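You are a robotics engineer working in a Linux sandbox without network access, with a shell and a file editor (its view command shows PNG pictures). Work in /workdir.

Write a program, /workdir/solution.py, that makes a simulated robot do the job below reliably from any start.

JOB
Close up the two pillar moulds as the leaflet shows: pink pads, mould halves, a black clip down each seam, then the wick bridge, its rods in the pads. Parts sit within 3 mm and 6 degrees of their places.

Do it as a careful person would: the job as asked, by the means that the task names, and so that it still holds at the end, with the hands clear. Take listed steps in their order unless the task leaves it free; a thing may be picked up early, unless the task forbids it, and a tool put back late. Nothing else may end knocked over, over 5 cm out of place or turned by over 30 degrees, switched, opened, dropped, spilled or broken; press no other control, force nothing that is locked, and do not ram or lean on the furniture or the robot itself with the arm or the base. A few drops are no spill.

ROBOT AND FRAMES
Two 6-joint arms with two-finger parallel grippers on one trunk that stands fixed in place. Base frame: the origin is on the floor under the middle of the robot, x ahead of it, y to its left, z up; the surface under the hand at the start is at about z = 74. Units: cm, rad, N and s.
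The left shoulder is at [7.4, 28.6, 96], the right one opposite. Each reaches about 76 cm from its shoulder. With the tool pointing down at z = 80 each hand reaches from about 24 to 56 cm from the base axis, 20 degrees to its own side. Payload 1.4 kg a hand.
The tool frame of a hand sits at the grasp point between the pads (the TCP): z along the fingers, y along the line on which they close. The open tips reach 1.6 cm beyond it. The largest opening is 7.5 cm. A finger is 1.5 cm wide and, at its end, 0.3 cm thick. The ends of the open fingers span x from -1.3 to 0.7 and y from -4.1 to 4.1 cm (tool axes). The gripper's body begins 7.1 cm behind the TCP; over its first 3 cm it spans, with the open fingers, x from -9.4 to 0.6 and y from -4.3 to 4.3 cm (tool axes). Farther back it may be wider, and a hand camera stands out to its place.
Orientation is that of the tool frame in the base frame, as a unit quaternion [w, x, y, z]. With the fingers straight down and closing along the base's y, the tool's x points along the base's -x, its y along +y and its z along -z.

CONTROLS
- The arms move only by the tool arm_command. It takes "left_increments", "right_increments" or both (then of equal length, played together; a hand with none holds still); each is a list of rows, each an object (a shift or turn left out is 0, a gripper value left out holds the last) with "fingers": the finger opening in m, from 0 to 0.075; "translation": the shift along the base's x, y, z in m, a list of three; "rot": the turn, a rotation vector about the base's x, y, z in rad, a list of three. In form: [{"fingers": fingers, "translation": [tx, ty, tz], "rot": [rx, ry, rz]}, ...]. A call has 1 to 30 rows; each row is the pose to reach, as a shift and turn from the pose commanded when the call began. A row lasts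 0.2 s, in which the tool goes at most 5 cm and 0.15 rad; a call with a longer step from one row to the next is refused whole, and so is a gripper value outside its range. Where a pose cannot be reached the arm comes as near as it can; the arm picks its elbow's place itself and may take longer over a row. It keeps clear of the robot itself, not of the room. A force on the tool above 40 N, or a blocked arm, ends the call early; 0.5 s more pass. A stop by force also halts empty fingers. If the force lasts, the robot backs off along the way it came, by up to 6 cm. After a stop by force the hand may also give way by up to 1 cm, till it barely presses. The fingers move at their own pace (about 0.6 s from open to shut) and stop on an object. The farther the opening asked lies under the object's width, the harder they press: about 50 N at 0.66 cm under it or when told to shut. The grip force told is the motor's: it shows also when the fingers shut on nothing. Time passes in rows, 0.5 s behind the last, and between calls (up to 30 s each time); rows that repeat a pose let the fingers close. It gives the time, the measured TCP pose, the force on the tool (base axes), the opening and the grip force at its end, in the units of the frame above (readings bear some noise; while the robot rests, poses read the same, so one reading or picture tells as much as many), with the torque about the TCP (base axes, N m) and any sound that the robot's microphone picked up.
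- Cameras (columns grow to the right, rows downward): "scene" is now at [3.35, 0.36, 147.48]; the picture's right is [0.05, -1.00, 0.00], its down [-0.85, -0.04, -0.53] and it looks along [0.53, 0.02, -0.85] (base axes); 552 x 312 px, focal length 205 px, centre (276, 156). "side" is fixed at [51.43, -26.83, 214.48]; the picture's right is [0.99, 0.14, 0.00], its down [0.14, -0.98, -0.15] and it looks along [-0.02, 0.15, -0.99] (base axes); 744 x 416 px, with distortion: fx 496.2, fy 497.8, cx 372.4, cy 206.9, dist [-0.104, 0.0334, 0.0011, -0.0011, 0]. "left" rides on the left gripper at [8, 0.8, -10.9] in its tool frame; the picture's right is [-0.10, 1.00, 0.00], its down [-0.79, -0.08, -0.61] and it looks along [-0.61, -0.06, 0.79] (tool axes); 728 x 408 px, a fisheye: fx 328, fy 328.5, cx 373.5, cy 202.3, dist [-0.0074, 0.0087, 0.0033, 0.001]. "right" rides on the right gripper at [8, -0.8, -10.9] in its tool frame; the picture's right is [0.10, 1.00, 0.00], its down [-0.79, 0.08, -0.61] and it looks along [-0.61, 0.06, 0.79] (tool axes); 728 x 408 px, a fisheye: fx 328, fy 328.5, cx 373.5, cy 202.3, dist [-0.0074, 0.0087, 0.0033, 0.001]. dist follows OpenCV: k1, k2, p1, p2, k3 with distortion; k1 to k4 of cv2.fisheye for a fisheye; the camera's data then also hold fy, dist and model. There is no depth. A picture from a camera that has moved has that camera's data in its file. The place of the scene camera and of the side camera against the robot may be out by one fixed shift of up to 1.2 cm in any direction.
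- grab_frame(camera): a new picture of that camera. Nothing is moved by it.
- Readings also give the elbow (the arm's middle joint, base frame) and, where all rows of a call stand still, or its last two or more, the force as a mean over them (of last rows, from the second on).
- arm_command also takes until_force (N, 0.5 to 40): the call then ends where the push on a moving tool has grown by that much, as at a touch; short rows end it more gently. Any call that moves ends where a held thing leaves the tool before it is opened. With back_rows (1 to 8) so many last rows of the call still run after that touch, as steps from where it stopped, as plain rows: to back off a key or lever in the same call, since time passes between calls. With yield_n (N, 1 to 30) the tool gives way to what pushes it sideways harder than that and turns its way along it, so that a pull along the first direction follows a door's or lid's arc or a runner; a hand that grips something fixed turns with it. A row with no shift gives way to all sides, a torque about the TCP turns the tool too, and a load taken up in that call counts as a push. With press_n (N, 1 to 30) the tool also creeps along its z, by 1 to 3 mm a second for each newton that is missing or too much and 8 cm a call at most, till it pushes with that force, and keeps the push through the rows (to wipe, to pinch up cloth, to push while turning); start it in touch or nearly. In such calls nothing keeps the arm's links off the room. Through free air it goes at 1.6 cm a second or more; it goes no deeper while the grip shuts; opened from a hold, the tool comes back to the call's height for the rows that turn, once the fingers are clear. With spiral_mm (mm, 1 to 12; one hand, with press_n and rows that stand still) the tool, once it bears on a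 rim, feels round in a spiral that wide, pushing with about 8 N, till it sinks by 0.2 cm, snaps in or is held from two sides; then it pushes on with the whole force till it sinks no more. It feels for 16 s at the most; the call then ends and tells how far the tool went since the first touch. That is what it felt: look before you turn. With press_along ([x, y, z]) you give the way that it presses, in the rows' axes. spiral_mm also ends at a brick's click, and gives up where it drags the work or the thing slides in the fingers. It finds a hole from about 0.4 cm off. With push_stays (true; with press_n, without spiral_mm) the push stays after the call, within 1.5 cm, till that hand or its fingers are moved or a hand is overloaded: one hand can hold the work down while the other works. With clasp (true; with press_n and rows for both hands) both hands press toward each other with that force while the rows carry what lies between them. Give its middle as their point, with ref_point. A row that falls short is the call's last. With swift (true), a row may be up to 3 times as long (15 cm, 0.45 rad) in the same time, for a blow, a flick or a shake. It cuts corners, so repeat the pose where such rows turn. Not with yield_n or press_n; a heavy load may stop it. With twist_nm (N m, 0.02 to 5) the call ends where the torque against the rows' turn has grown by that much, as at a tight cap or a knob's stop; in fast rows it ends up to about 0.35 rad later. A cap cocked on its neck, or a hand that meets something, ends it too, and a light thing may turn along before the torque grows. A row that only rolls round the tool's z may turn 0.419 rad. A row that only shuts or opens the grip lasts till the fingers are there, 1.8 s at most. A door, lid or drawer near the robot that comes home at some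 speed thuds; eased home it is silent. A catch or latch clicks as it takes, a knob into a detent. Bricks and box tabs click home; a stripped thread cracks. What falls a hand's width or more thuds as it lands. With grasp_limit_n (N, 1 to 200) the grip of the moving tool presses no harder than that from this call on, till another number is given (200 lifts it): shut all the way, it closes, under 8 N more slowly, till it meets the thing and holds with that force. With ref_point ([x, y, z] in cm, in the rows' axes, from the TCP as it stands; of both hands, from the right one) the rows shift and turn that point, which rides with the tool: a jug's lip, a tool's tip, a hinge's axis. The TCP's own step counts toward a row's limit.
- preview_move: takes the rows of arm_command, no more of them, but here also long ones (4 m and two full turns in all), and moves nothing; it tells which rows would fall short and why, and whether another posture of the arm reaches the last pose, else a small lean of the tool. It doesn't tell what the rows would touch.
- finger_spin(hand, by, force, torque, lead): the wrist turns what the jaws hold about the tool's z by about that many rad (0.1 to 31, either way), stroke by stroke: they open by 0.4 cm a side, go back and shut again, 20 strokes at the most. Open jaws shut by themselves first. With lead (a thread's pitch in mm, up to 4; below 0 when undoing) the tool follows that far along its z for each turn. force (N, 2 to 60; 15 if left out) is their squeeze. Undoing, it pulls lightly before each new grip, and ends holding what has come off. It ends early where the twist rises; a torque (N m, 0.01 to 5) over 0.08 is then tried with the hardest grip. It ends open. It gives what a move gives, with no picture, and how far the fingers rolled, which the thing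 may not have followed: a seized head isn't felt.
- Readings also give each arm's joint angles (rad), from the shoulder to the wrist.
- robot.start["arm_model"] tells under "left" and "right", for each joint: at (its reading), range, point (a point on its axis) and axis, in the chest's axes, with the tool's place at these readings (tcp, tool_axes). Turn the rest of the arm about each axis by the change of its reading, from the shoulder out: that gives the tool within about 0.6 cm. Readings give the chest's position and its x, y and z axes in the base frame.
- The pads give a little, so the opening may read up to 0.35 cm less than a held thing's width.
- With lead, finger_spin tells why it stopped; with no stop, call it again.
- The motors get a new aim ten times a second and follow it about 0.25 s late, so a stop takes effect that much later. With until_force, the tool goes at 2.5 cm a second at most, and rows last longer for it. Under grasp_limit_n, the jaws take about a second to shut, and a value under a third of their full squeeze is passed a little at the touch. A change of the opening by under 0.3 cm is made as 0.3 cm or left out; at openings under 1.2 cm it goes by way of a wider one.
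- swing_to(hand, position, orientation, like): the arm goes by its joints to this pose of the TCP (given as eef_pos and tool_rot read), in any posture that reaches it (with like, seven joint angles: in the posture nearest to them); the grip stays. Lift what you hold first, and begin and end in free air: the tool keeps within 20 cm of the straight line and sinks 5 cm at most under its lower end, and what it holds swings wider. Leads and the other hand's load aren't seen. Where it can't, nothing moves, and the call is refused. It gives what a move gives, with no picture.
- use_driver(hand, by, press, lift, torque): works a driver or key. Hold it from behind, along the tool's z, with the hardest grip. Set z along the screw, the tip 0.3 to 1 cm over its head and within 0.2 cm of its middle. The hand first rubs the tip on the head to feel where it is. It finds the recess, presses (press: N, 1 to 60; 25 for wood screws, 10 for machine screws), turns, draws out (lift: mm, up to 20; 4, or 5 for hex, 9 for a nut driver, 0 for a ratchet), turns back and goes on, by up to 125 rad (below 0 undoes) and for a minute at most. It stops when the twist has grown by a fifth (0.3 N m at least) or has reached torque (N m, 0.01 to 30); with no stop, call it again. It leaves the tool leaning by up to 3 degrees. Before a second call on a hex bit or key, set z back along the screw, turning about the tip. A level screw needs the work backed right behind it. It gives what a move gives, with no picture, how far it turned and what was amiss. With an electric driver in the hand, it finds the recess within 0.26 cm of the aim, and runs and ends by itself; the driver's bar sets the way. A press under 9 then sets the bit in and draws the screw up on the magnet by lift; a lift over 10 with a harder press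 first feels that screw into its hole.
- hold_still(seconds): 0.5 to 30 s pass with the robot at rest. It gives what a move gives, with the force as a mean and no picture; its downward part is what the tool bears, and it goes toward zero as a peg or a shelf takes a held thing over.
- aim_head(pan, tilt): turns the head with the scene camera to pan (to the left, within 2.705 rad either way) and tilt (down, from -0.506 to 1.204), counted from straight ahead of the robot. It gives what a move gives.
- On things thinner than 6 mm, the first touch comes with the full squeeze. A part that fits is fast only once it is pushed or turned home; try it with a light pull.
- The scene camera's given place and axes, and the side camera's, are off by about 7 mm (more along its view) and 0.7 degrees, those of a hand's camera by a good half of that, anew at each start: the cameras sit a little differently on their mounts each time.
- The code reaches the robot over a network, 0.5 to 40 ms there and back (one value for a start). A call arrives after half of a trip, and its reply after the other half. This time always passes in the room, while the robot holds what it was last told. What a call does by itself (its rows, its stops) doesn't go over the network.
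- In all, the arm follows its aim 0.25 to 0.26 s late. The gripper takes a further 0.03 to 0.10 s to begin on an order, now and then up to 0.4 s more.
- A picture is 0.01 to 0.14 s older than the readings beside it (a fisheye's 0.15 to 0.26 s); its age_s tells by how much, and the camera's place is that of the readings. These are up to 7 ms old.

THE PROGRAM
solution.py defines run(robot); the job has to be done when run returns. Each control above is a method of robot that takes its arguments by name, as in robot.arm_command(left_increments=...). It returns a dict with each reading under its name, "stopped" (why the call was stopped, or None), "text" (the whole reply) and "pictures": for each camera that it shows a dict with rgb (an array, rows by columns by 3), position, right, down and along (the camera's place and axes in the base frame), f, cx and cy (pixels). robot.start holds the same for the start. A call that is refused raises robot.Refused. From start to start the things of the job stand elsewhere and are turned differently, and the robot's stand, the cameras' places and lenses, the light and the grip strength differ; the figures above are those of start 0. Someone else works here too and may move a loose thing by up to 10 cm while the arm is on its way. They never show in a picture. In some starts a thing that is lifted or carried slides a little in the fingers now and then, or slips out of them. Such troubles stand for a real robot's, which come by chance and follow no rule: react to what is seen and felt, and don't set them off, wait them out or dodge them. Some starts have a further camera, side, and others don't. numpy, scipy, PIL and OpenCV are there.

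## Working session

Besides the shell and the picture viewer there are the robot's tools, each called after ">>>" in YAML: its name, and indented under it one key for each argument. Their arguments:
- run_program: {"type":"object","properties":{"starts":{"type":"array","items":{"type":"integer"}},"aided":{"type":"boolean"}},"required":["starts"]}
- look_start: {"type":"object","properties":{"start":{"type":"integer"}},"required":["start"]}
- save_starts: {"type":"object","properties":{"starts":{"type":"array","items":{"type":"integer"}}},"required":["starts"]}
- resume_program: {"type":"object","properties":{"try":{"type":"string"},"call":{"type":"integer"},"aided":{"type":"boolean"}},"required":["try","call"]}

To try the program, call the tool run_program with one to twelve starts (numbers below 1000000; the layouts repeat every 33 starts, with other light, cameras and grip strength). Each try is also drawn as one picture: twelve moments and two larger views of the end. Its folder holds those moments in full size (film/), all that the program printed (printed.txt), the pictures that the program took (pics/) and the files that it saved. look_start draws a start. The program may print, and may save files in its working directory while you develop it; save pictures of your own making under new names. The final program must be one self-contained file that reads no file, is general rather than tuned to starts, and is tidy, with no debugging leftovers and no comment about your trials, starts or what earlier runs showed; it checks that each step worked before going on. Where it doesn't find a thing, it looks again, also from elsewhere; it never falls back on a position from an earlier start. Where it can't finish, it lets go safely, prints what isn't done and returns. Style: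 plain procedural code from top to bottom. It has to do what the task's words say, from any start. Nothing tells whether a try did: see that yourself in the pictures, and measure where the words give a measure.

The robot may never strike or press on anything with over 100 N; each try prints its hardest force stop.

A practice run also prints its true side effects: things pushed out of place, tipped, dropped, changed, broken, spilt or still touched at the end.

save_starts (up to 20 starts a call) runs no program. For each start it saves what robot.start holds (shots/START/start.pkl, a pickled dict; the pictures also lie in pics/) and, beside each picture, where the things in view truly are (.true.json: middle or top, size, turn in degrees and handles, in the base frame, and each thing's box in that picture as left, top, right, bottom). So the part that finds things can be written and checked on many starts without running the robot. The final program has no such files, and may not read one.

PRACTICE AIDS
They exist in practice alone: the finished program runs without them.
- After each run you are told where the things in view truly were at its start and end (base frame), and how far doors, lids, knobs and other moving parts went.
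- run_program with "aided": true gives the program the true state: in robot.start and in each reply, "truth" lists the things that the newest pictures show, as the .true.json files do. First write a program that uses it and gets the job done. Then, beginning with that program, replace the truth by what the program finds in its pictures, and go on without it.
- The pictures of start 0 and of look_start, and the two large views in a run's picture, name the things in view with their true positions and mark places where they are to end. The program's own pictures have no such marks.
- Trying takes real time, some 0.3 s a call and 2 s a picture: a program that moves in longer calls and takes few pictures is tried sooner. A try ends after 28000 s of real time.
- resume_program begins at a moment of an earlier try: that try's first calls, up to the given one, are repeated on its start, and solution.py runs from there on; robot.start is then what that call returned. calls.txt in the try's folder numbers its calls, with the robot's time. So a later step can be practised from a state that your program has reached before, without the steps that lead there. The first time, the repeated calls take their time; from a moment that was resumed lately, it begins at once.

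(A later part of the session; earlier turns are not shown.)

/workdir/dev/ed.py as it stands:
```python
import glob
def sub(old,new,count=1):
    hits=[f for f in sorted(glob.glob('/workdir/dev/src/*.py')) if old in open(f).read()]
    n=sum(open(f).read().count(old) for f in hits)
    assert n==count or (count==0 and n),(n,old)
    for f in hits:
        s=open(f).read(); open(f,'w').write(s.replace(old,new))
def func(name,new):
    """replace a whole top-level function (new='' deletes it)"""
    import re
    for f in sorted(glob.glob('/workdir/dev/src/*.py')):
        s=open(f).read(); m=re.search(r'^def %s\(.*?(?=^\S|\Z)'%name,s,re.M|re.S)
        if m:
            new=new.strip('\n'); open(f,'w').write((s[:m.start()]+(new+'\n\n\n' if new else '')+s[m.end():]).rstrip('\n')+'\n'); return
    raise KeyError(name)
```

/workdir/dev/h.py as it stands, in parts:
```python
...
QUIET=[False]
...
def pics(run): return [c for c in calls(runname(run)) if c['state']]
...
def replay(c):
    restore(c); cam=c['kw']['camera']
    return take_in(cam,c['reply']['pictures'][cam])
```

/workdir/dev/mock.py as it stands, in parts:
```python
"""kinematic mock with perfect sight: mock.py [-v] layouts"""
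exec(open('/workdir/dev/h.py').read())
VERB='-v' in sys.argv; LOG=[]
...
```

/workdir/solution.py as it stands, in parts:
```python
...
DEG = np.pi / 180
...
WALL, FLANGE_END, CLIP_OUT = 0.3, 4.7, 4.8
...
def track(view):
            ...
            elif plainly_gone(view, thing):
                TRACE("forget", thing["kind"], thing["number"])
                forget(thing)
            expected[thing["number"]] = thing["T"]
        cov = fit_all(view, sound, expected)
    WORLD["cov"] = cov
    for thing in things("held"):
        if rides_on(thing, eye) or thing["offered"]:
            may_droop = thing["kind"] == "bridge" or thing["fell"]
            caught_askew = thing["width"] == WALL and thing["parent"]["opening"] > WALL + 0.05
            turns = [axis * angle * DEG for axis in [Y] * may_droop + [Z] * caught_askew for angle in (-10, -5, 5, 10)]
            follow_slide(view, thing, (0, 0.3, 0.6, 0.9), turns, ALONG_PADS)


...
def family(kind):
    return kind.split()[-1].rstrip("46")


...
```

>>> run_program:
  starts: [11,20,3,7,10,13,17,19,24,27,31,34]
  aided: true

```text
start 11: the program ran to its end; ended at 30 s after 17 calls; force stops 0; side effects: pm hex pad is still touched; picture: runs/017_start11/film.png
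truly, at the start (base frame, cm): pillar mould base middle [37.3, -3.3, 75.2], turned -82.0 degrees; six-sided floor pad middle [24.2, 19.4, 75.2], turned 22.0 degrees; six-sided mould half middle [21.2, 0.4, 78.5], turned 35.0 degrees; six-sided mould half middle [37.1, 19.5, 78.5], turned -167.0 degrees; square floor pad middle [44.0, -23.6, 75.2], turned 139.0 degrees; square mould half middle [23.9, -22.7, 78.5], turned 70.0 degrees; square mould half middle [46.8, -43.6, 78.5], turned -163.0 degrees; seam clip middle [18.0, -29.0, 76.2], turned -83.0 degrees; seam clip middle [26.8, -34.3, 76.2], turned 156.0 degrees; seam clip middle [32.5, -24.2, 76.2], turned -35.0 degrees; seam clip middle [52.9, -29.1, 76.2], turned -69.0 degrees; wick bridge middle [43.5, 38.0, 79.7], turned -32.0 degrees; leaflet middle [64.9, 2.1, 87.3], turned -84.0 degrees; yellow square pillar middle [69.0, -34.0, 77.6], turned -39.0 degrees; rod block middle [43.4, 37.9, 76.0], turned -32.0 degrees
truly, at the end (base frame, cm): pillar mould base middle [37.3, -3.3, 75.2], turned -82.0 degrees; six-sided floor pad middle [23.9, 19.4, 78.8], turned 22.0 degrees; six-sided mould half middle [21.2, 0.4, 78.5], turned 35.0 degrees; six-sided mould half middle [37.1, 19.5, 78.5], turned -167.0 degrees; square floor pad middle [44.0, -23.6, 75.2], turned 139.0 degrees; square mould half middle [23.9, -22.7, 78.5], turned 70.0 degrees; square mould half middle [46.8, -43.6, 78.5], turned -163.0 degrees; seam clip middle [18.0, -29.0, 76.2], turned -83.0 degrees; seam clip middle [26.8, -34.3, 76.2], turned 156.0 degrees; seam clip middle [32.5, -24.2, 76.2], turned -35.0 degrees; seam clip middle [52.9, -29.1, 76.2], turned -69.0 degrees; wick bridge middle [43.5, 38.0, 79.7], turned -32.0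 degrees; rod block middle [43.4, 37.9, 76.0], turned -32.0 degrees; leaflet middle [64.9, 2.1, 87.3], turned -84.0 degrees
["pictures"][camera])
  File "solution.py", line 1115, in take_in
    track(view)
    ~~~~~^^^^^^
  File "solution.py", line 1008, in track
    turns = [axis * angle * DEG for axis in [Y] * may_droop + [Z] * caught_askew for angle in (-10, -5, 5, 10)]
                                                              ~~~~^~~~~~~~~~~~~~
TypeError: can't multiply sequence by non-int of type 'numpy.bool'

start 20: the program ran to its end; ended at 24 s after 13 calls; force stops 0; side effects: pm hex pad is still touched; picture: runs/017_start20/film.png
truly, at the start (base frame, cm): pillar mould base middle [40.8, -9.3, 75.2], turned -93.0 degrees; six-sided floor pad middle [26.1, -19.9, 75.2], turned -136.0 degrees; six-sided mould half middle [53.5, -2.3, 78.5], turned -120.0 degrees; six-sided mould half middle [52.1, 15.1, 78.5], turned 6.0 degrees; square floor pad middle [55.0, -46.9, 75.2], turned 118.0 degrees; square mould half middle [32.8, -34.3, 78.5], turned -115.0 degrees; square mould half middle [51.1, -20.4, 78.5], turned 93.0 degrees; seam clip middle [24.8, -43.6, 76.2], turned -33.0 degrees; seam clip middle [26.4, -32.2, 76.2], turned -23.0 degrees; seam clip middle [41.2, -33.8, 76.2], turned -163.0 degrees; seam clip middle [22.9, -48.9, 76.2], turned 61.0 degrees; wick bridge middle [46.4, 27.5, 79.7], turned 12.0 degrees; rod block middle [46.4, 27.4, 76.0], turned 12.0 degrees
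truly, at the end (base frame, cm): pillar mould base middle [40.8, -9.3, 75.2], turned -93.0 degrees; six-sided floor pad middle [25.9, -20.0, 78.7], turned -136.0 degrees; six-sided mould half middle [53.5, -2.3, 78.5], turned -120.0 degrees; six-sided mould half middle [52.1, 15.1, 78.5], turned 6.0 degrees; square floor pad middle [55.0, -46.9, 75.2], turned 118.0 degrees; square mould half middle [32.8, -34.3, 78.5], turned -115.0 degrees; square mould half middle [51.1, -20.4, 78.5], turned 93.0 degrees; seam clip middle [24.8, -43.6, 76.2], turned -33.0 degrees; seam clip middle [26.4, -32.2, 76.2], turned -23.0 degrees; seam clip middle [41.2, -33.8, 76.2], turned -163.0 degrees; seam clip middle [22.9, -48.9, 76.2], turned 61.0 degrees; wick bridge middle [46.4, 27.5, 79.7], turned 12.0 degrees; rod block middle [46.4, 27.4, 76.0], turned 12.0 degrees
["pictures"][camera])
  File "solution.py", line 1115, in take_in
    track(view)
    ~~~~~^^^^^^
  File "solution.py", line 1008, in track
    turns = [axis * angle * DEG for axis in [Y] * may_droop + [Z] * caught_askew for angle in (-10, -5, 5, 10)]
                                                              ~~~~^~~~~~~~~~~~~~
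TypeError: can't multiply sequence by non-int of type 'numpy.bool'

start 3: the program ran to its end; ended at 27 s after 16 calls; force stops 0; side effects: pm hex pad is still touched; picture: runs/017_start3/film.png
truly, at the start (base frame, cm): pillar mould base middle [46.4, -20.1, 75.2], turned 88.0 degrees; six-sided floor pad middle [38.9, 11.4, 75.2], turned -44.0 degrees; six-sided mould half middle [46.8, 11.4, 78.5], turned -92.0 degrees; six-sided mould half middle [50.6, 31.8, 78.5], turned -163.0 degrees; square floor pad middle [28.7, -24.1, 75.2], turned -49.0 degrees; square mould half middle [63.7, -53.9, 78.5], turned 105.0 degrees; square mould half middle [61.8, -41.0, 78.5], turned -154.0 degrees; seam clip middle [36.7, -12.9, 76.2], turned 108.0 degrees; seam clip middle [47.8, -39.5, 76.2], turned 143.0 degrees; seam clip middle [37.3, -42.0, 76.2], turned 75.0 degrees; seam clip middle [38.8, -49.7, 76.2], turned -104.0 degrees; wick bridge middle [46.3, 24.5, 79.7], turned 0.0 degrees; rod block middle [46.3, 24.4, 76.0], turned 0.0 degrees
truly, at the end (base frame, cm): pillar mould base middle [46.4, -20.1, 75.2], turned 88.0 degrees; six-sided floor pad middle [38.9, 11.1, 78.2], turned -45.0 degrees; six-sided mould half middle [46.8, 11.4, 78.5], turned -92.0 degrees; six-sided mould half middle [50.6, 31.8, 78.5], turned -163.0 degrees; square floor pad middle [28.7, -24.1, 75.2], turned -49.0 degrees; square mould half middle [63.7, -53.9, 78.5], turned 105.0 degrees; square mould half middle [61.8, -41.0, 78.5], turned -154.0 degrees; seam clip middle [36.7, -12.9, 76.2], turned 108.0 degrees; seam clip middle [47.8, -39.5, 76.2], turned 143.0 degrees; seam clip middle [37.3, -42.0, 76.2], turned 75.0 degrees; seam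 clip middle [38.8, -49.7, 76.2], turned -104.0 degrees; wick bridge middle [46.3, 24.5, 79.7], turned 0.0 degrees; rod block middle [46.3, 24.4, 76.0], turned 0.0 degrees; leaflet middle [72.4, -9.4, 87.3], turned -98.0 degrees; yellow six-sided pillar middle [79.0, 27.0, 77.6], turned -39.0 degrees
["pictures"][camera])
  File "solution.py", line 1115, in take_in
    track(view)
    ~~~~~^^^^^^
  File "solution.py", line 1008, in track
    turns = [axis * angle * DEG for axis in [Y] * may_droop + [Z] * caught_askew for angle in (-10, -5, 5, 10)]
                                                              ~~~~^~~~~~~~~~~~~~
TypeError: can't multiply sequence by non-int of type 'numpy.bool'

start 7: the program ran to its end; ended at 27 s after 15 calls; force stops 0; side effects: pm hex pad is still touched; picture: runs/017_start7/film.png
truly, at the start (base frame, cm): pillar mould base middle [49.6, -10.0, 75.2], turned -178.0 degrees; six-sided floor pad middle [59.4, 20.8, 75.2], turned -143.0 degrees; six-sided mould half middle [59.3, 5.5, 78.5], turned -76.0 degrees; six-sided mould half middle [47.8, 3.2, 78.5], turned -67.0 degrees; square floor pad middle [72.8, -14.2, 75.2], turned 46.0 degrees; square mould half middle [40.3, -51.5, 78.5], turned 149.0 degrees; square mould half middle [57.0, -23.7, 78.5], turned 63.0 degrees; seam clip middle [58.5, -42.4, 76.2], turned -176.0 degrees; seam clip middle [46.8, -21.5, 76.2], turned -128.0 degrees; seam clip middle [52.8, -39.6, 76.2], turned -120.0 degrees; seam clip middle [56.5, -34.4, 76.2], turned -99.0 degrees; wick bridge middle [62.1, 36.3, 79.7], turned -5.0 degrees
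truly, at the end (base frame, cm): pillar mould base middle [49.6, -10.0, 75.2], turned -178.0 degrees; six-sided floor pad middle [58.9, 20.8, 78.1], turned -143.0 degrees; six-sided mould half middle [59.3, 5.5, 78.5], turned -76.0 degrees; six-sided mould half middle [47.8, 3.2, 78.5], turned -67.0 degrees; square floor pad middle [72.8, -14.2, 75.2], turned 46.0 degrees; square mould half middle [40.3, -51.5, 78.5], turned 149.0 degrees; square mould half middle [57.0, -23.7, 78.5], turned 63.0 degrees; seam clip middle [58.5, -42.4, 76.2], turned -176.0 degrees; seam clip middle [46.8, -21.5, 76.2], turned -128.0 degrees; seam clip middle [52.8, -39.6, 76.2], turned -120.0 degrees; seam clip middle [56.5, -34.4, 76.2], turned -99.0 degrees; wick bridge middle [62.1, 36.3, 79.7], turned -5.0 degrees; rod block middle [62.1, 36.2, 76.0], turned -5.0 degrees; yellow six-sided pillar middle [89.0, 32.0, 77.6], turned -39.0 degrees; blue six-sided pillar middle [89.0, 40.5, 77.6], turned -22.0 degrees; leaflet middle [90.7, 0.1, 87.3], turned -89.0 degrees
["pictures"][camera])
  File "solution.py", line 1115, in take_in
    track(view)
    ~~~~~^^^^^^
  File "solution.py", line 1008, in track
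    turns = [axis * angle * DEG for axis in [Y] * may_droop + [Z] * caught_askew for angle in (-10, -5, 5, 10)]
                                                              ~~~~^~~~~~~~~~~~~~
TypeError: can't multiply sequence by non-int of type 'numpy.bool'

start 10: the program ran to its end; ended at 24 s after 13 calls; force stops 0; side effects: pm hex pad is still touched; picture: runs/017_start10/film.png
truly, at the start (base frame, cm): pillar mould base middle [50.8, 8.6, 75.2], turned -75.0 degrees; six-sided floor pad middle [23.9, 41.4, 75.2], turned -141.0 degrees; six-sided mould half middle [31.5, 19.1, 78.5], turned 172.0 degrees; six-sided mould half middle [48.0, 30.8, 78.5], turned -7.0 degrees; square floor pad middle [29.1, 3.0, 75.2], turned -147.0 degrees; square mould half middle [36.6, -12.3, 78.5], turned 167.0 degrees; square mould half middle [54.9, -18.6, 78.5], turned 128.0 degrees; seam clip middle [41.9, -33.4, 76.2], turned 80.0 degrees; seam clip middle [28.7, -10.2, 76.2], turned 150.0 degrees; seam clip middle [63.1, -24.5, 76.2], turned 35.0 degrees; seam clip middle [27.0, -19.3, 76.2], turned -165.0 degrees; wick bridge middle [41.4, 41.1, 79.7], turned -24.0 degrees; rod block middle [41.3, 41.0, 76.0], turned -24.0 degrees; yellow square pillar middle [74.0, -24.0, 77.6], turned -39.0 degrees; leaflet middle [75.6, 6.1, 87.3], turned -87.0 degrees
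truly, at the end (base frame, cm): pillar mould base middle [50.8, 8.6, 75.2], turned -75.0 degrees; six-sided floor pad middle [23.6, 41.2, 79.0], turned -141.0 degrees; six-sided mould half middle [31.5, 19.1, 78.5], turned 172.0 degrees; six-sided mould half middle [48.0, 30.8, 78.5], turned -7.0 degrees; square floor pad middle [29.1, 3.0, 75.2], turned -147.0 degrees; square mould half middle [36.6, -12.3, 78.5], turned 167.0 degrees; square mould half middle [54.9, -18.6, 78.5], turned 128.0 degrees; seam clip middle [41.9, -33.4, 76.2], turned 80.0 degrees; seam clip middle [28.7, -10.2, 76.2], turned 150.0 degrees; seam clip middle [63.1, -24.5, 76.2], turned 35.0 degrees; seam clip middle [27.0, -19.3, 76.2], turned -165.0 degrees; wick bridge middle [41.4, 41.1, 79.7], turned -24.0 degrees; rod block middle [41.3, 41.0, 76.0], turned -24.0 degrees
["pictures"][camera])
  File "solution.py", line 1115, in take_in
    track(view)
    ~~~~~^^^^^^
  File "solution.py", line 1008, in track
    turns = [axis * angle * DEG for axis in [Y] * may_droop + [Z] * caught_askew for angle in (-10, -5, 5, 10)]
                                                              ~~~~^~~~~~~~~~~~~~
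TypeError: can't multiply sequence by non-int of type 'numpy.bool'

start 13: the program ran to its end; ended at 30 s after 16 calls; force stops 0; side effects: pm hex pad is still touched; picture: runs/017_start13/film.png
truly, at the start (base frame, cm): pillar mould base middle [42.6, -4.6, 75.2], turned 35.0 degrees; six-sided floor pad middle [43.1, 12.7, 75.2], turned 107.0 degrees; six-sided mould half middle [53.3, 15.7, 78.5], turned -162.0 degrees; six-sided mould half middle [53.0, 30.8, 78.5], turned 42.0 degrees; square floor pad middle [41.6, -36.0, 75.2], turned 85.0 degrees; square mould half middle [40.5, -23.7, 78.5], turned -176.0 degrees; square mould half middle [63.6, -35.1, 78.5], turned 48.0 degrees; seam clip middle [29.9, -28.6, 76.2], turned 166.0 degrees; seam clip middle [29.2, -56.7, 76.2], turned -178.0 degrees; seam clip middle [52.5, -25.9, 76.2], turned -154.0 degrees; seam clip middle [47.4, -42.0, 76.2], turned -59.0 degrees; wick bridge middle [34.3, 29.7, 79.7], turned 20.0 degrees; rod block middle [34.3, 29.6, 76.0], turned 20.0 degrees
truly, at the end (base frame, cm): pillar mould base middle [42.6, -4.6, 75.2], turned 35.0 degrees; six-sided floor pad middle [42.7, 12.8, 78.4], turned 107.0 degrees; six-sided mould half middle [53.3, 15.7, 78.5], turned -162.0 degrees; six-sided mould half middle [53.0, 30.8, 78.5], turned 42.0 degrees; square floor pad middle [41.6, -36.0, 75.2], turned 85.0 degrees; square mould half middle [40.5, -23.7, 78.5], turned -176.0 degrees; square mould half middle [63.6, -35.1, 78.5], turned 48.0 degrees; seam clip middle [29.9, -28.6, 76.2], turned 166.0 degrees; seam clip middle [29.2, -56.7, 76.2], turned -178.0 degrees; seam clip middle [52.5, -25.9, 76.2], turned -154.0 degrees; seam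 clip middle [47.4, -42.0, 76.2], turned -59.0 degrees; wick bridge middle [34.3, 29.7, 79.7], turned 20.0 degrees; rod block middle [34.3, 29.6, 76.0], turned 20.0 degrees; leaflet middle [73.1, -4.9, 87.3], turned -88.0 degrees; yellow six-sided pillar middle [79.0, 27.0, 77.6], turned -39.0 degrees; blue six-sided pillar middle [79.0, 35.5, 77.6], turned -22.0 degrees
["pictures"][camera])
  File "solution.py", line 1115, in take_in
    track(view)
    ~~~~~^^^^^^
  File "solution.py", line 1008, in track
    turns = [axis * angle * DEG for axis in [Y] * may_droop + [Z] * caught_askew for angle in (-10, -5, 5, 10)]
                                                              ~~~~^~~~~~~~~~~~~~
TypeError: can't multiply sequence by non-int of type 'numpy.bool'

start 17: the program ran to its end; ended at 30 s after 17 calls; force stops 0; side effects: pm hex pad is still touched; picture: runs/017_start17/film.png
truly, at the start (base frame, cm): pillar mould base middle [44.9, -4.1, 75.2], turned 1.0 degrees; six-sided floor pad middle [53.4, 15.7, 75.2], turned -11.0 degrees; six-sided mould half middle [65.8, 8.4, 78.5], turned -70.0 degrees; six-sided mould half middle [53.4, 24.3, 78.5], turned 162.0 degrees; square floor pad middle [67.0, -19.9, 75.2], turned 157.0 degrees; square mould half middle [47.5, -27.3, 78.5], turned 110.0 degrees; square mould half middle [36.4, -38.3, 78.5], turned 143.0 degrees; seam clip middle [53.2, -25.8, 76.2], turned 89.0 degrees; seam clip middle [63.2, -28.8, 76.2], turned -25.0 degrees; seam clip middle [48.1, -13.5, 76.2], turned -69.0 degrees; seam clip middle [32.7, -27.8, 76.2], turned 85.0 degrees; wick bridge middle [51.7, 44.9, 79.7], turned 28.0 degrees
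truly, at the end (base frame, cm): pillar mould base middle [44.9, -4.1, 75.2], turned 1.0 degrees; six-sided floor pad middle [53.0, 15.7, 78.3], turned -11.0 degrees; six-sided mould half middle [65.8, 8.4, 78.5], turned -70.0 degrees; six-sided mould half middle [53.4, 24.3, 78.5], turned 162.0 degrees; square floor pad middle [67.0, -19.9, 75.2], turned 157.0 degrees; square mould half middle [47.5, -27.3, 78.5], turned 110.0 degrees; square mould half middle [36.4, -38.3, 78.5], turned 143.0 degrees; seam clip middle [53.2, -25.8, 76.2], turned 89.0 degrees; seam clip middle [63.2, -28.8, 76.2], turned -25.0 degrees; seam clip middle [48.1, -13.5, 76.2], turned -69.0 degrees; seam clip middle [32.7, -27.8, 76.2], turned 85.0 degrees; wick bridge middle [51.7, 44.9, 79.7], turned 28.0 degrees; rod block middle [51.7, 44.8, 76.0], turned 28.0 degrees; leaflet middle [85.5, 2.2, 87.3], turned -89.0 degrees; yellow six-sided pillar middle [84.0, 37.0, 77.6], turned -39.0 degrees; cream six-sided pillar middle [91.5, 34.0, 77.6], turned -90.0 degrees
["pictures"][camera])
  File "solution.py", line 1115, in take_in
    track(view)
    ~~~~~^^^^^^
  File "solution.py", line 1008, in track
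    turns = [axis * angle * DEG for axis in [Y] * may_droop + [Z] * caught_askew for angle in (-10, -5, 5, 10)]
                                                              ~~~~^~~~~~~~~~~~~~
TypeError: can't multiply sequence by non-int of type 'numpy.bool'

start 19: the program ran to its end; ended at 23 s after 13 calls; force stops 0; side effects: pm hex pad is still touched; picture: runs/017_start19/film.png
truly, at the start (base frame, cm): pillar mould base middle [52.0, 5.1, 75.2], turned -98.0 degrees; six-sided floor pad middle [38.0, 20.4, 75.2], turned -10.0 degrees; six-sided mould half middle [42.8, 32.4, 78.5], turned 87.0 degrees; six-sided mould half middle [52.9, 27.0, 78.5], turned 142.0 degrees; square floor pad middle [34.4, 3.9, 75.2], turned -121.0 degrees; square mould half middle [52.9, -37.7, 78.5], turned 123.0 degrees; square mould half middle [45.1, -14.2, 78.5], turned -173.0 degrees; seam clip middle [53.0, -20.3, 76.2], turned 127.0 degrees; seam clip middle [43.3, -24.8, 76.2], turned 140.0 degrees; seam clip middle [38.2, -24.2, 76.2], turned -18.0 degrees; seam clip middle [64.3, -19.6, 76.2], turned -159.0 degrees; wick bridge middle [54.3, 44.5, 79.7], turned 2.0 degrees; rod block middle [54.3, 44.4, 76.0], turned 2.0 degrees
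truly, at the end (base frame, cm): pillar mould base middle [52.0, 5.1, 75.2], turned -98.0 degrees; six-sided floor pad middle [37.6, 20.5, 78.6], turned -11.0 degrees; six-sided mould half middle [42.8, 32.4, 78.5], turned 87.0 degrees; six-sided mould half middle [52.9, 27.0, 78.5], turned 142.0 degrees; square floor pad middle [34.4, 3.9, 75.2], turned -121.0 degrees; square mould half middle [52.9, -37.7, 78.5], turned 123.0 degrees; square mould half middle [45.1, -14.2, 78.5], turned -173.0 degrees; seam clip middle [53.0, -20.3, 76.2], turned 127.0 degrees; seam clip middle [43.3, -24.8, 76.2], turned 140.0 degrees; seam clip middle [38.2, -24.2, 76.2], turned -18.0 degrees; seam clip middle [64.3, -19.6, 76.2], turned -159.0 degrees; wick bridge middle [54.3, 44.5, 79.7], turned 2.0 degrees; rod block middle [54.3, 44.4, 76.0], turned 2.0 degrees
["pictures"][camera])
  File "solution.py", line 1115, in take_in
    track(view)
    ~~~~~^^^^^^
  File "solution.py", line 1008, in track
    turns = [axis * angle * DEG for axis in [Y] * may_droop + [Z] * caught_askew for angle in (-10, -5, 5, 10)]
                                                              ~~~~^~~~~~~~~~~~~~
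TypeError: can't multiply sequence by non-int of type 'numpy.bool'

start 24: the program ran to its end; ended at 24 s after 14 calls; force stops 0; side effects: pm hex pad is still touched; picture: runs/017_start24/film.png
truly, at the start (base frame, cm): pillar mould base middle [39.0, 9.3, 75.2], turned -37.0 degrees; six-sided floor pad middle [60.4, 1.6, 75.2], turned 121.0 degrees; six-sided mould half middle [62.7, 26.7, 78.5], turned 86.0 degrees; six-sided mould half middle [33.4, 25.2, 78.5], turned -5.0 degrees; square floor pad middle [43.5, -45.0, 75.2], turned -143.0 degrees; square mould half middle [46.0, -20.0, 78.5], turned -2.0 degrees; square mould half middle [46.5, -29.5, 78.5], turned -40.0 degrees; seam clip middle [51.6, -6.9, 76.2], turned -17.0 degrees; seam clip middle [32.1, -11.7, 76.2], turned -70.0 degrees; seam clip middle [42.7, -15.6, 76.2], turned 89.0 degrees; seam clip middle [53.5, -17.9, 76.2], turned 111.0 degrees; wick bridge middle [36.5, 41.9, 79.7], turned 12.0 degrees; rod block middle [36.5, 41.8, 76.0], turned 12.0 degrees
truly, at the end (base frame, cm): pillar mould base middle [39.0, 9.3, 75.2], turned -37.0 degrees; six-sided floor pad middle [60.1, 1.7, 79.0], turned 121.0 degrees; six-sided mould half middle [62.7, 26.7, 78.5], turned 86.0 degrees; six-sided mould half middle [33.4, 25.2, 78.5], turned -5.0 degrees; square floor pad middle [43.5, -45.0, 75.2], turned -143.0 degrees; square mould half middle [46.0, -20.0, 78.5], turned -2.0 degrees; square mould half middle [46.5, -29.5, 78.5], turned -40.0 degrees; seam clip middle [51.6, -6.9, 76.2], turned -17.0 degrees; seam clip middle [32.1, -11.7, 76.2], turned -70.0 degrees; seam clip middle [42.7, -15.6, 76.2], turned 89.0 degrees; seam clip middle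 [53.5, -17.9, 76.2], turned 111.0 degrees; wick bridge middle [36.5, 41.9, 79.7], turned 12.0 degrees; leaflet middle [78.2, 4.7, 87.3], turned -92.0 degrees; yellow square pillar middle [79.0, -29.0, 77.6], turned -39.0 degrees; cream square pillar middle [86.5, -26.0, 77.6], turned -90.0 degrees; yellow six-sided pillar middle [79.0, 37.0, 77.6], turned -39.0 degrees
["pictures"][camera])
  File "solution.py", line 1115, in take_in
    track(view)
    ~~~~~^^^^^^
  File "solution.py", line 1008, in track
    turns = [axis * angle * DEG for axis in [Y] * may_droop + [Z] * caught_askew for angle in (-10, -5, 5, 10)]
                                                              ~~~~^~~~~~~~~~~~~~
TypeError: can't multiply sequence by non-int of type 'numpy.bool'

start 27: the program ran to its end; ended at 24 s after 13 calls; force stops 0; side effects: pm hex pad is still touched; picture: runs/017_start27/film.png
truly, at the start (base frame, cm): pillar mould base middle [51.4, 4.5, 75.2], turned -144.0 degrees; six-sided floor pad middle [39.1, 48.8, 75.2], turned 26.0 degrees; six-sided mould half middle [52.2, 20.4, 78.5], turned 178.0 degrees; six-sided mould half middle [62.7, 30.4, 78.5], turned -39.0 degrees; square floor pad middle [31.5, -4.1, 75.2], turned 47.0 degrees; square mould half middle [51.0, -43.3, 78.5], turned 144.0 degrees; square mould half middle [32.8, -15.9, 78.5], turned -94.0 degrees; seam clip middle [37.9, -33.0, 76.2], turned -145.0 degrees; seam clip middle [47.8, -18.1, 76.2], turned -105.0 degrees; seam clip middle [31.8, -27.4, 76.2], turned -135.0 degrees; seam clip middle [57.6, -25.7, 76.2], turned 53.0 degrees; wick bridge middle [38.3, 31.6, 79.7], turned -24.0 degrees; rod block middle [38.2, 31.5, 76.0], turned -24.0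 degrees
truly, at the end (base frame, cm): pillar mould base middle [51.4, 4.5, 75.2], turned -144.0 degrees; six-sided floor pad middle [38.7, 48.6, 78.4], turned 26.0 degrees; six-sided mould half middle [52.2, 20.4, 78.5], turned 178.0 degrees; six-sided mould half middle [62.7, 30.4, 78.5], turned -39.0 degrees; square floor pad middle [31.5, -4.1, 75.2], turned 47.0 degrees; square mould half middle [51.0, -43.3, 78.5], turned 144.0 degrees; square mould half middle [32.8, -15.9, 78.5], turned -94.0 degrees; seam clip middle [37.9, -33.0, 76.2], turned -145.0 degrees; seam clip middle [47.8, -18.1, 76.2], turned -105.0 degrees; seam clip middle [31.8, -27.4, 76.2], turned -135.0 degrees; seam clip middle [57.6, -25.7, 76.2], turned 53.0 degrees; wick bridge middle [38.3, 31.6, 79.7], turned -24.0 degrees; rod block middle [38.2, 31.5, 76.0], turned -24.0 degrees; blue six-sided pillar middle [79.0, 45.5, 77.6], turned -22.0 degrees; purple six-sided pillar middle [79.0, 54.0, 77.6], turned -5.0 degrees; yellow six-sided pillar middle [79.0, 37.0, 77.6], turned -39.0 degrees
["pictures"][camera])
  File "solution.py", line 1115, in take_in
    track(view)
    ~~~~~^^^^^^
  File "solution.py", line 1008, in track
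    turns = [axis * angle * DEG for axis in [Y] * may_droop + [Z] * caught_askew for angle in (-10, -5, 5, 10)]
                                                              ~~~~^~~~~~~~~~~~~~
TypeError: can't multiply sequence by non-int of type 'numpy.bool'

start 31: the program ran to its end; ended at 26 s after 14 calls; force stops 0; side effects: pm hex pad is still touched; picture: runs/017_start31/film.png
truly, at the start (base frame, cm): pillar mould base middle [48.7, -0.9, 75.2], turned 16.0 degrees; six-sided floor pad middle [37.1, 13.7, 75.2], turned 82.0 degrees; six-sided mould half middle [48.0, 17.5, 78.5], turned 83.0 degrees; six-sided mould half middle [61.2, 17.3, 78.5], turned -69.0 degrees; square floor pad middle [59.1, -34.9, 75.2], turned -175.0 degrees; square mould half middle [49.1, -41.3, 78.5], turned 11.0 degrees; square mould half middle [59.4, -19.0, 78.5], turned 102.0 degrees; seam clip middle [39.5, -22.9, 76.2], turned 18.0 degrees; seam clip middle [36.6, -55.7, 76.2], turned -3.0 degrees; seam clip middle [46.3, -13.2, 76.2], turned 36.0 degrees; seam clip middle [48.5, -53.4, 76.2], turned -8.0 degrees; wick bridge middle [52.3, 29.5, 79.7], turned -19.0 degrees; rod block middle [52.2, 29.4, 76.0], turned -19.0 degrees
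truly, at the end (base frame, cm): pillar mould base middle [48.7, -0.9, 75.2], turned 16.0 degrees; six-sided floor pad middle [36.6, 13.9, 78.7], turned 82.0 degrees; six-sided mould half middle [48.0, 17.5, 78.5], turned 83.0 degrees; six-sided mould half middle [61.2, 17.3, 78.5], turned -69.0 degrees; square floor pad middle [59.1, -34.9, 75.2], turned -175.0 degrees; square mould half middle [49.1, -41.3, 78.5], turned 11.0 degrees; square mould half middle [59.4, -19.0, 78.5], turned 102.0 degrees; seam clip middle [39.5, -22.9, 76.2], turned 18.0 degrees; seam clip middle [36.6, -55.7, 76.2], turned -3.0 degrees; seam clip middle [46.3, -13.2, 76.2], turned 36.0 degrees; seam clip middle [48.5, -53.4, 76.2], turned -8.0 degrees; wick bridge middle [52.3, 29.5, 79.7], turned -19.0 degrees; rod block middle [52.2, 29.4, 76.0], turned -19.0 degrees
["pictures"][camera])
  File "solution.py", line 1115, in take_in
    track(view)
    ~~~~~^^^^^^
  File "solution.py", line 1008, in track
    turns = [axis * angle * DEG for axis in [Y] * may_droop + [Z] * caught_askew for angle in (-10, -5, 5, 10)]
                                                              ~~~~^~~~~~~~~~~~~~
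TypeError: can't multiply sequence by non-int of type 'numpy.bool'

start 34: the program ran to its end; ended at 89 s after 51 calls; force stops 0; side effects: pm hex pad is still touched; picture: runs/017_start34/film.png
truly, at the start (base frame, cm): pillar mould base middle [54.4, -20.5, 75.2], turned -135.0 degrees; six-sided floor pad middle [72.2, -5.3, 75.2], turned 3.0 degrees; six-sided mould half middle [56.7, 0.7, 78.5], turned 95.0 degrees; six-sided mould half middle [76.5, -14.1, 78.5], turned -110.0 degrees; square floor pad middle [34.0, -35.5, 75.2], turned 150.0 degrees; square mould half middle [62.5, -34.4, 78.5], turned -113.0 degrees; square mould half middle [45.2, -12.2, 78.5], turned 5.0 degrees; seam clip middle [29.0, -55.5, 76.2], turned -39.0 degrees; seam clip middle [36.7, -29.5, 76.2], turned 37.0 degrees; seam clip middle [51.8, -55.9, 76.2], turned 33.0 degrees; seam clip middle [43.1, -35.0, 76.2], turned 17.0 degrees; wick bridge middle [75.2, 11.9, 79.7], turned -37.0 degrees
truly, at the end (base frame, cm): pillar mould base middle [54.4, -20.5, 75.2], turned -135.0 degrees; six-sided floor pad middle [71.8, -5.3, 77.8], turned 3.0 degrees; six-sided mould half middle [41.3, -46.7, 78.5], turned 120.0 degrees; six-sided mould half middle [76.5, -14.1, 78.5], turned -110.0 degrees; square floor pad middle [34.0, -35.5, 75.2], turned 150.0 degrees; square mould half middle [62.5, -34.4, 78.5], turned -113.0 degrees; square mould half middle [45.2, -12.2, 78.5], turned 5.0 degrees; seam clip middle [29.0, -55.5, 76.2], turned -39.0 degrees; seam clip middle [36.7, -29.5, 76.2], turned 37.0 degrees; seam clip middle [51.8, -55.9, 76.2], turned 33.0 degrees; seam clip middle [43.1, -35.0, 76.2], turned 17.0 degrees; wick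 bridge middle [75.2, 11.9, 79.7], turned -37.0 degrees; rod block middle [75.1, 11.8, 76.0], turned -37.0 degrees; yellow six-sided pillar middle [103.2, -22.6, 77.6], turned -84.0 degrees; leaflet middle [76.3, -45.7, 87.3], turned -131.0 degrees; blue six-sided pillar middle [109.2, -16.6, 77.6], turned -67.0 degrees
six-sided pad: something has been moved
["pictures"][camera])
  File "solution.py", line 1115, in take_in
    track(view)
    ~~~~~^^^^^^
  File "solution.py", line 1008, in track
    turns = [axis * angle * DEG for axis in [Y] * may_droop + [Z] * caught_askew for angle in (-10, -5, 5, 10)]
                                                              ~~~~^~~~~~~~~~~~~~
TypeError: can't multiply sequence by non-int of type 'numpy.bool'
```

```bash
cd /workdir/dev; export OMP_NUM_THREADS=1; python - <<'E'
from ed import *
sub('''            may_droop = thing["kind"] == "bridge" or thing["fell"]
            caught_askew = thing["width"] == WALL and thing["parent"]["opening"] > WALL + 0.05
            turns = [axis * angle * DEG for axis in [Y] * may_droop + [Z] * caught_askew for angle in (-10, -5, 5, 10)]
''','''            may_droop = thing["kind"] == "bridge" or thing["fell"]
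            caught_askew = family(thing["kind"]) == "half" and thing["parent"]["opening"] > WALL + 0.05
            turns = [axis * angle * DEG for axis, likely in ((Y, may_droop), (Z, caught_askew)) if likely
                     for angle in (-10, -5, 5, 10)]
''')
E
cat > smoke.py <<'E'
exec(open('/workdir/dev/h.py').read())
QUIET[0]=True
for r in sys.argv[1:] or ['016:22']:
    for c in pics(r)[::4]: replay(c)
print('smoke ok')
E
python smoke.py; python mock.py 0 | cut -c1-200; python -m pyflakes ../solution.py 2>&1 | head -5
rm -rf src_v8; cp -r src src_v8; rm -rf ../runs/017_*/calls.pkl
python build.py drops 11=pad6:0.7,pad4:0.9,bridge:0.4 20=pad4:0.3,half4:0.4,clip:0.5 3=pad6:0.8,clip:0.6,bridge:0.6 7=half6:0.5,bridge:0.7 10=pad4:0.6,clip:0.8,bridge:0.5 13=half4:0.7,bridge:0.8 17=pad6:1,clip:1 19=pad4:0.8,half6:0.7,bridge:0.3 24=clip:0.7,bridge:1 27=pad6:0.9,half4:0.9 31=pad4:1,half6:1,bridge:0.6 34=pad4:0.5,clip:0.9,bridge:0.5; df -h /workdir | tail -1
```

```text
smoke ok
0 p6R16 p4R4 h6L8 h4R8 h6L48> h4R8 cpR4> cpR4 cpR4 cpR12 cpR24> cpR4 beL4 Both mou  437s cpu14
python3.13: No module named pyflakes
2213 lines
/dev/vda        252G   24G   58G  29% /
```

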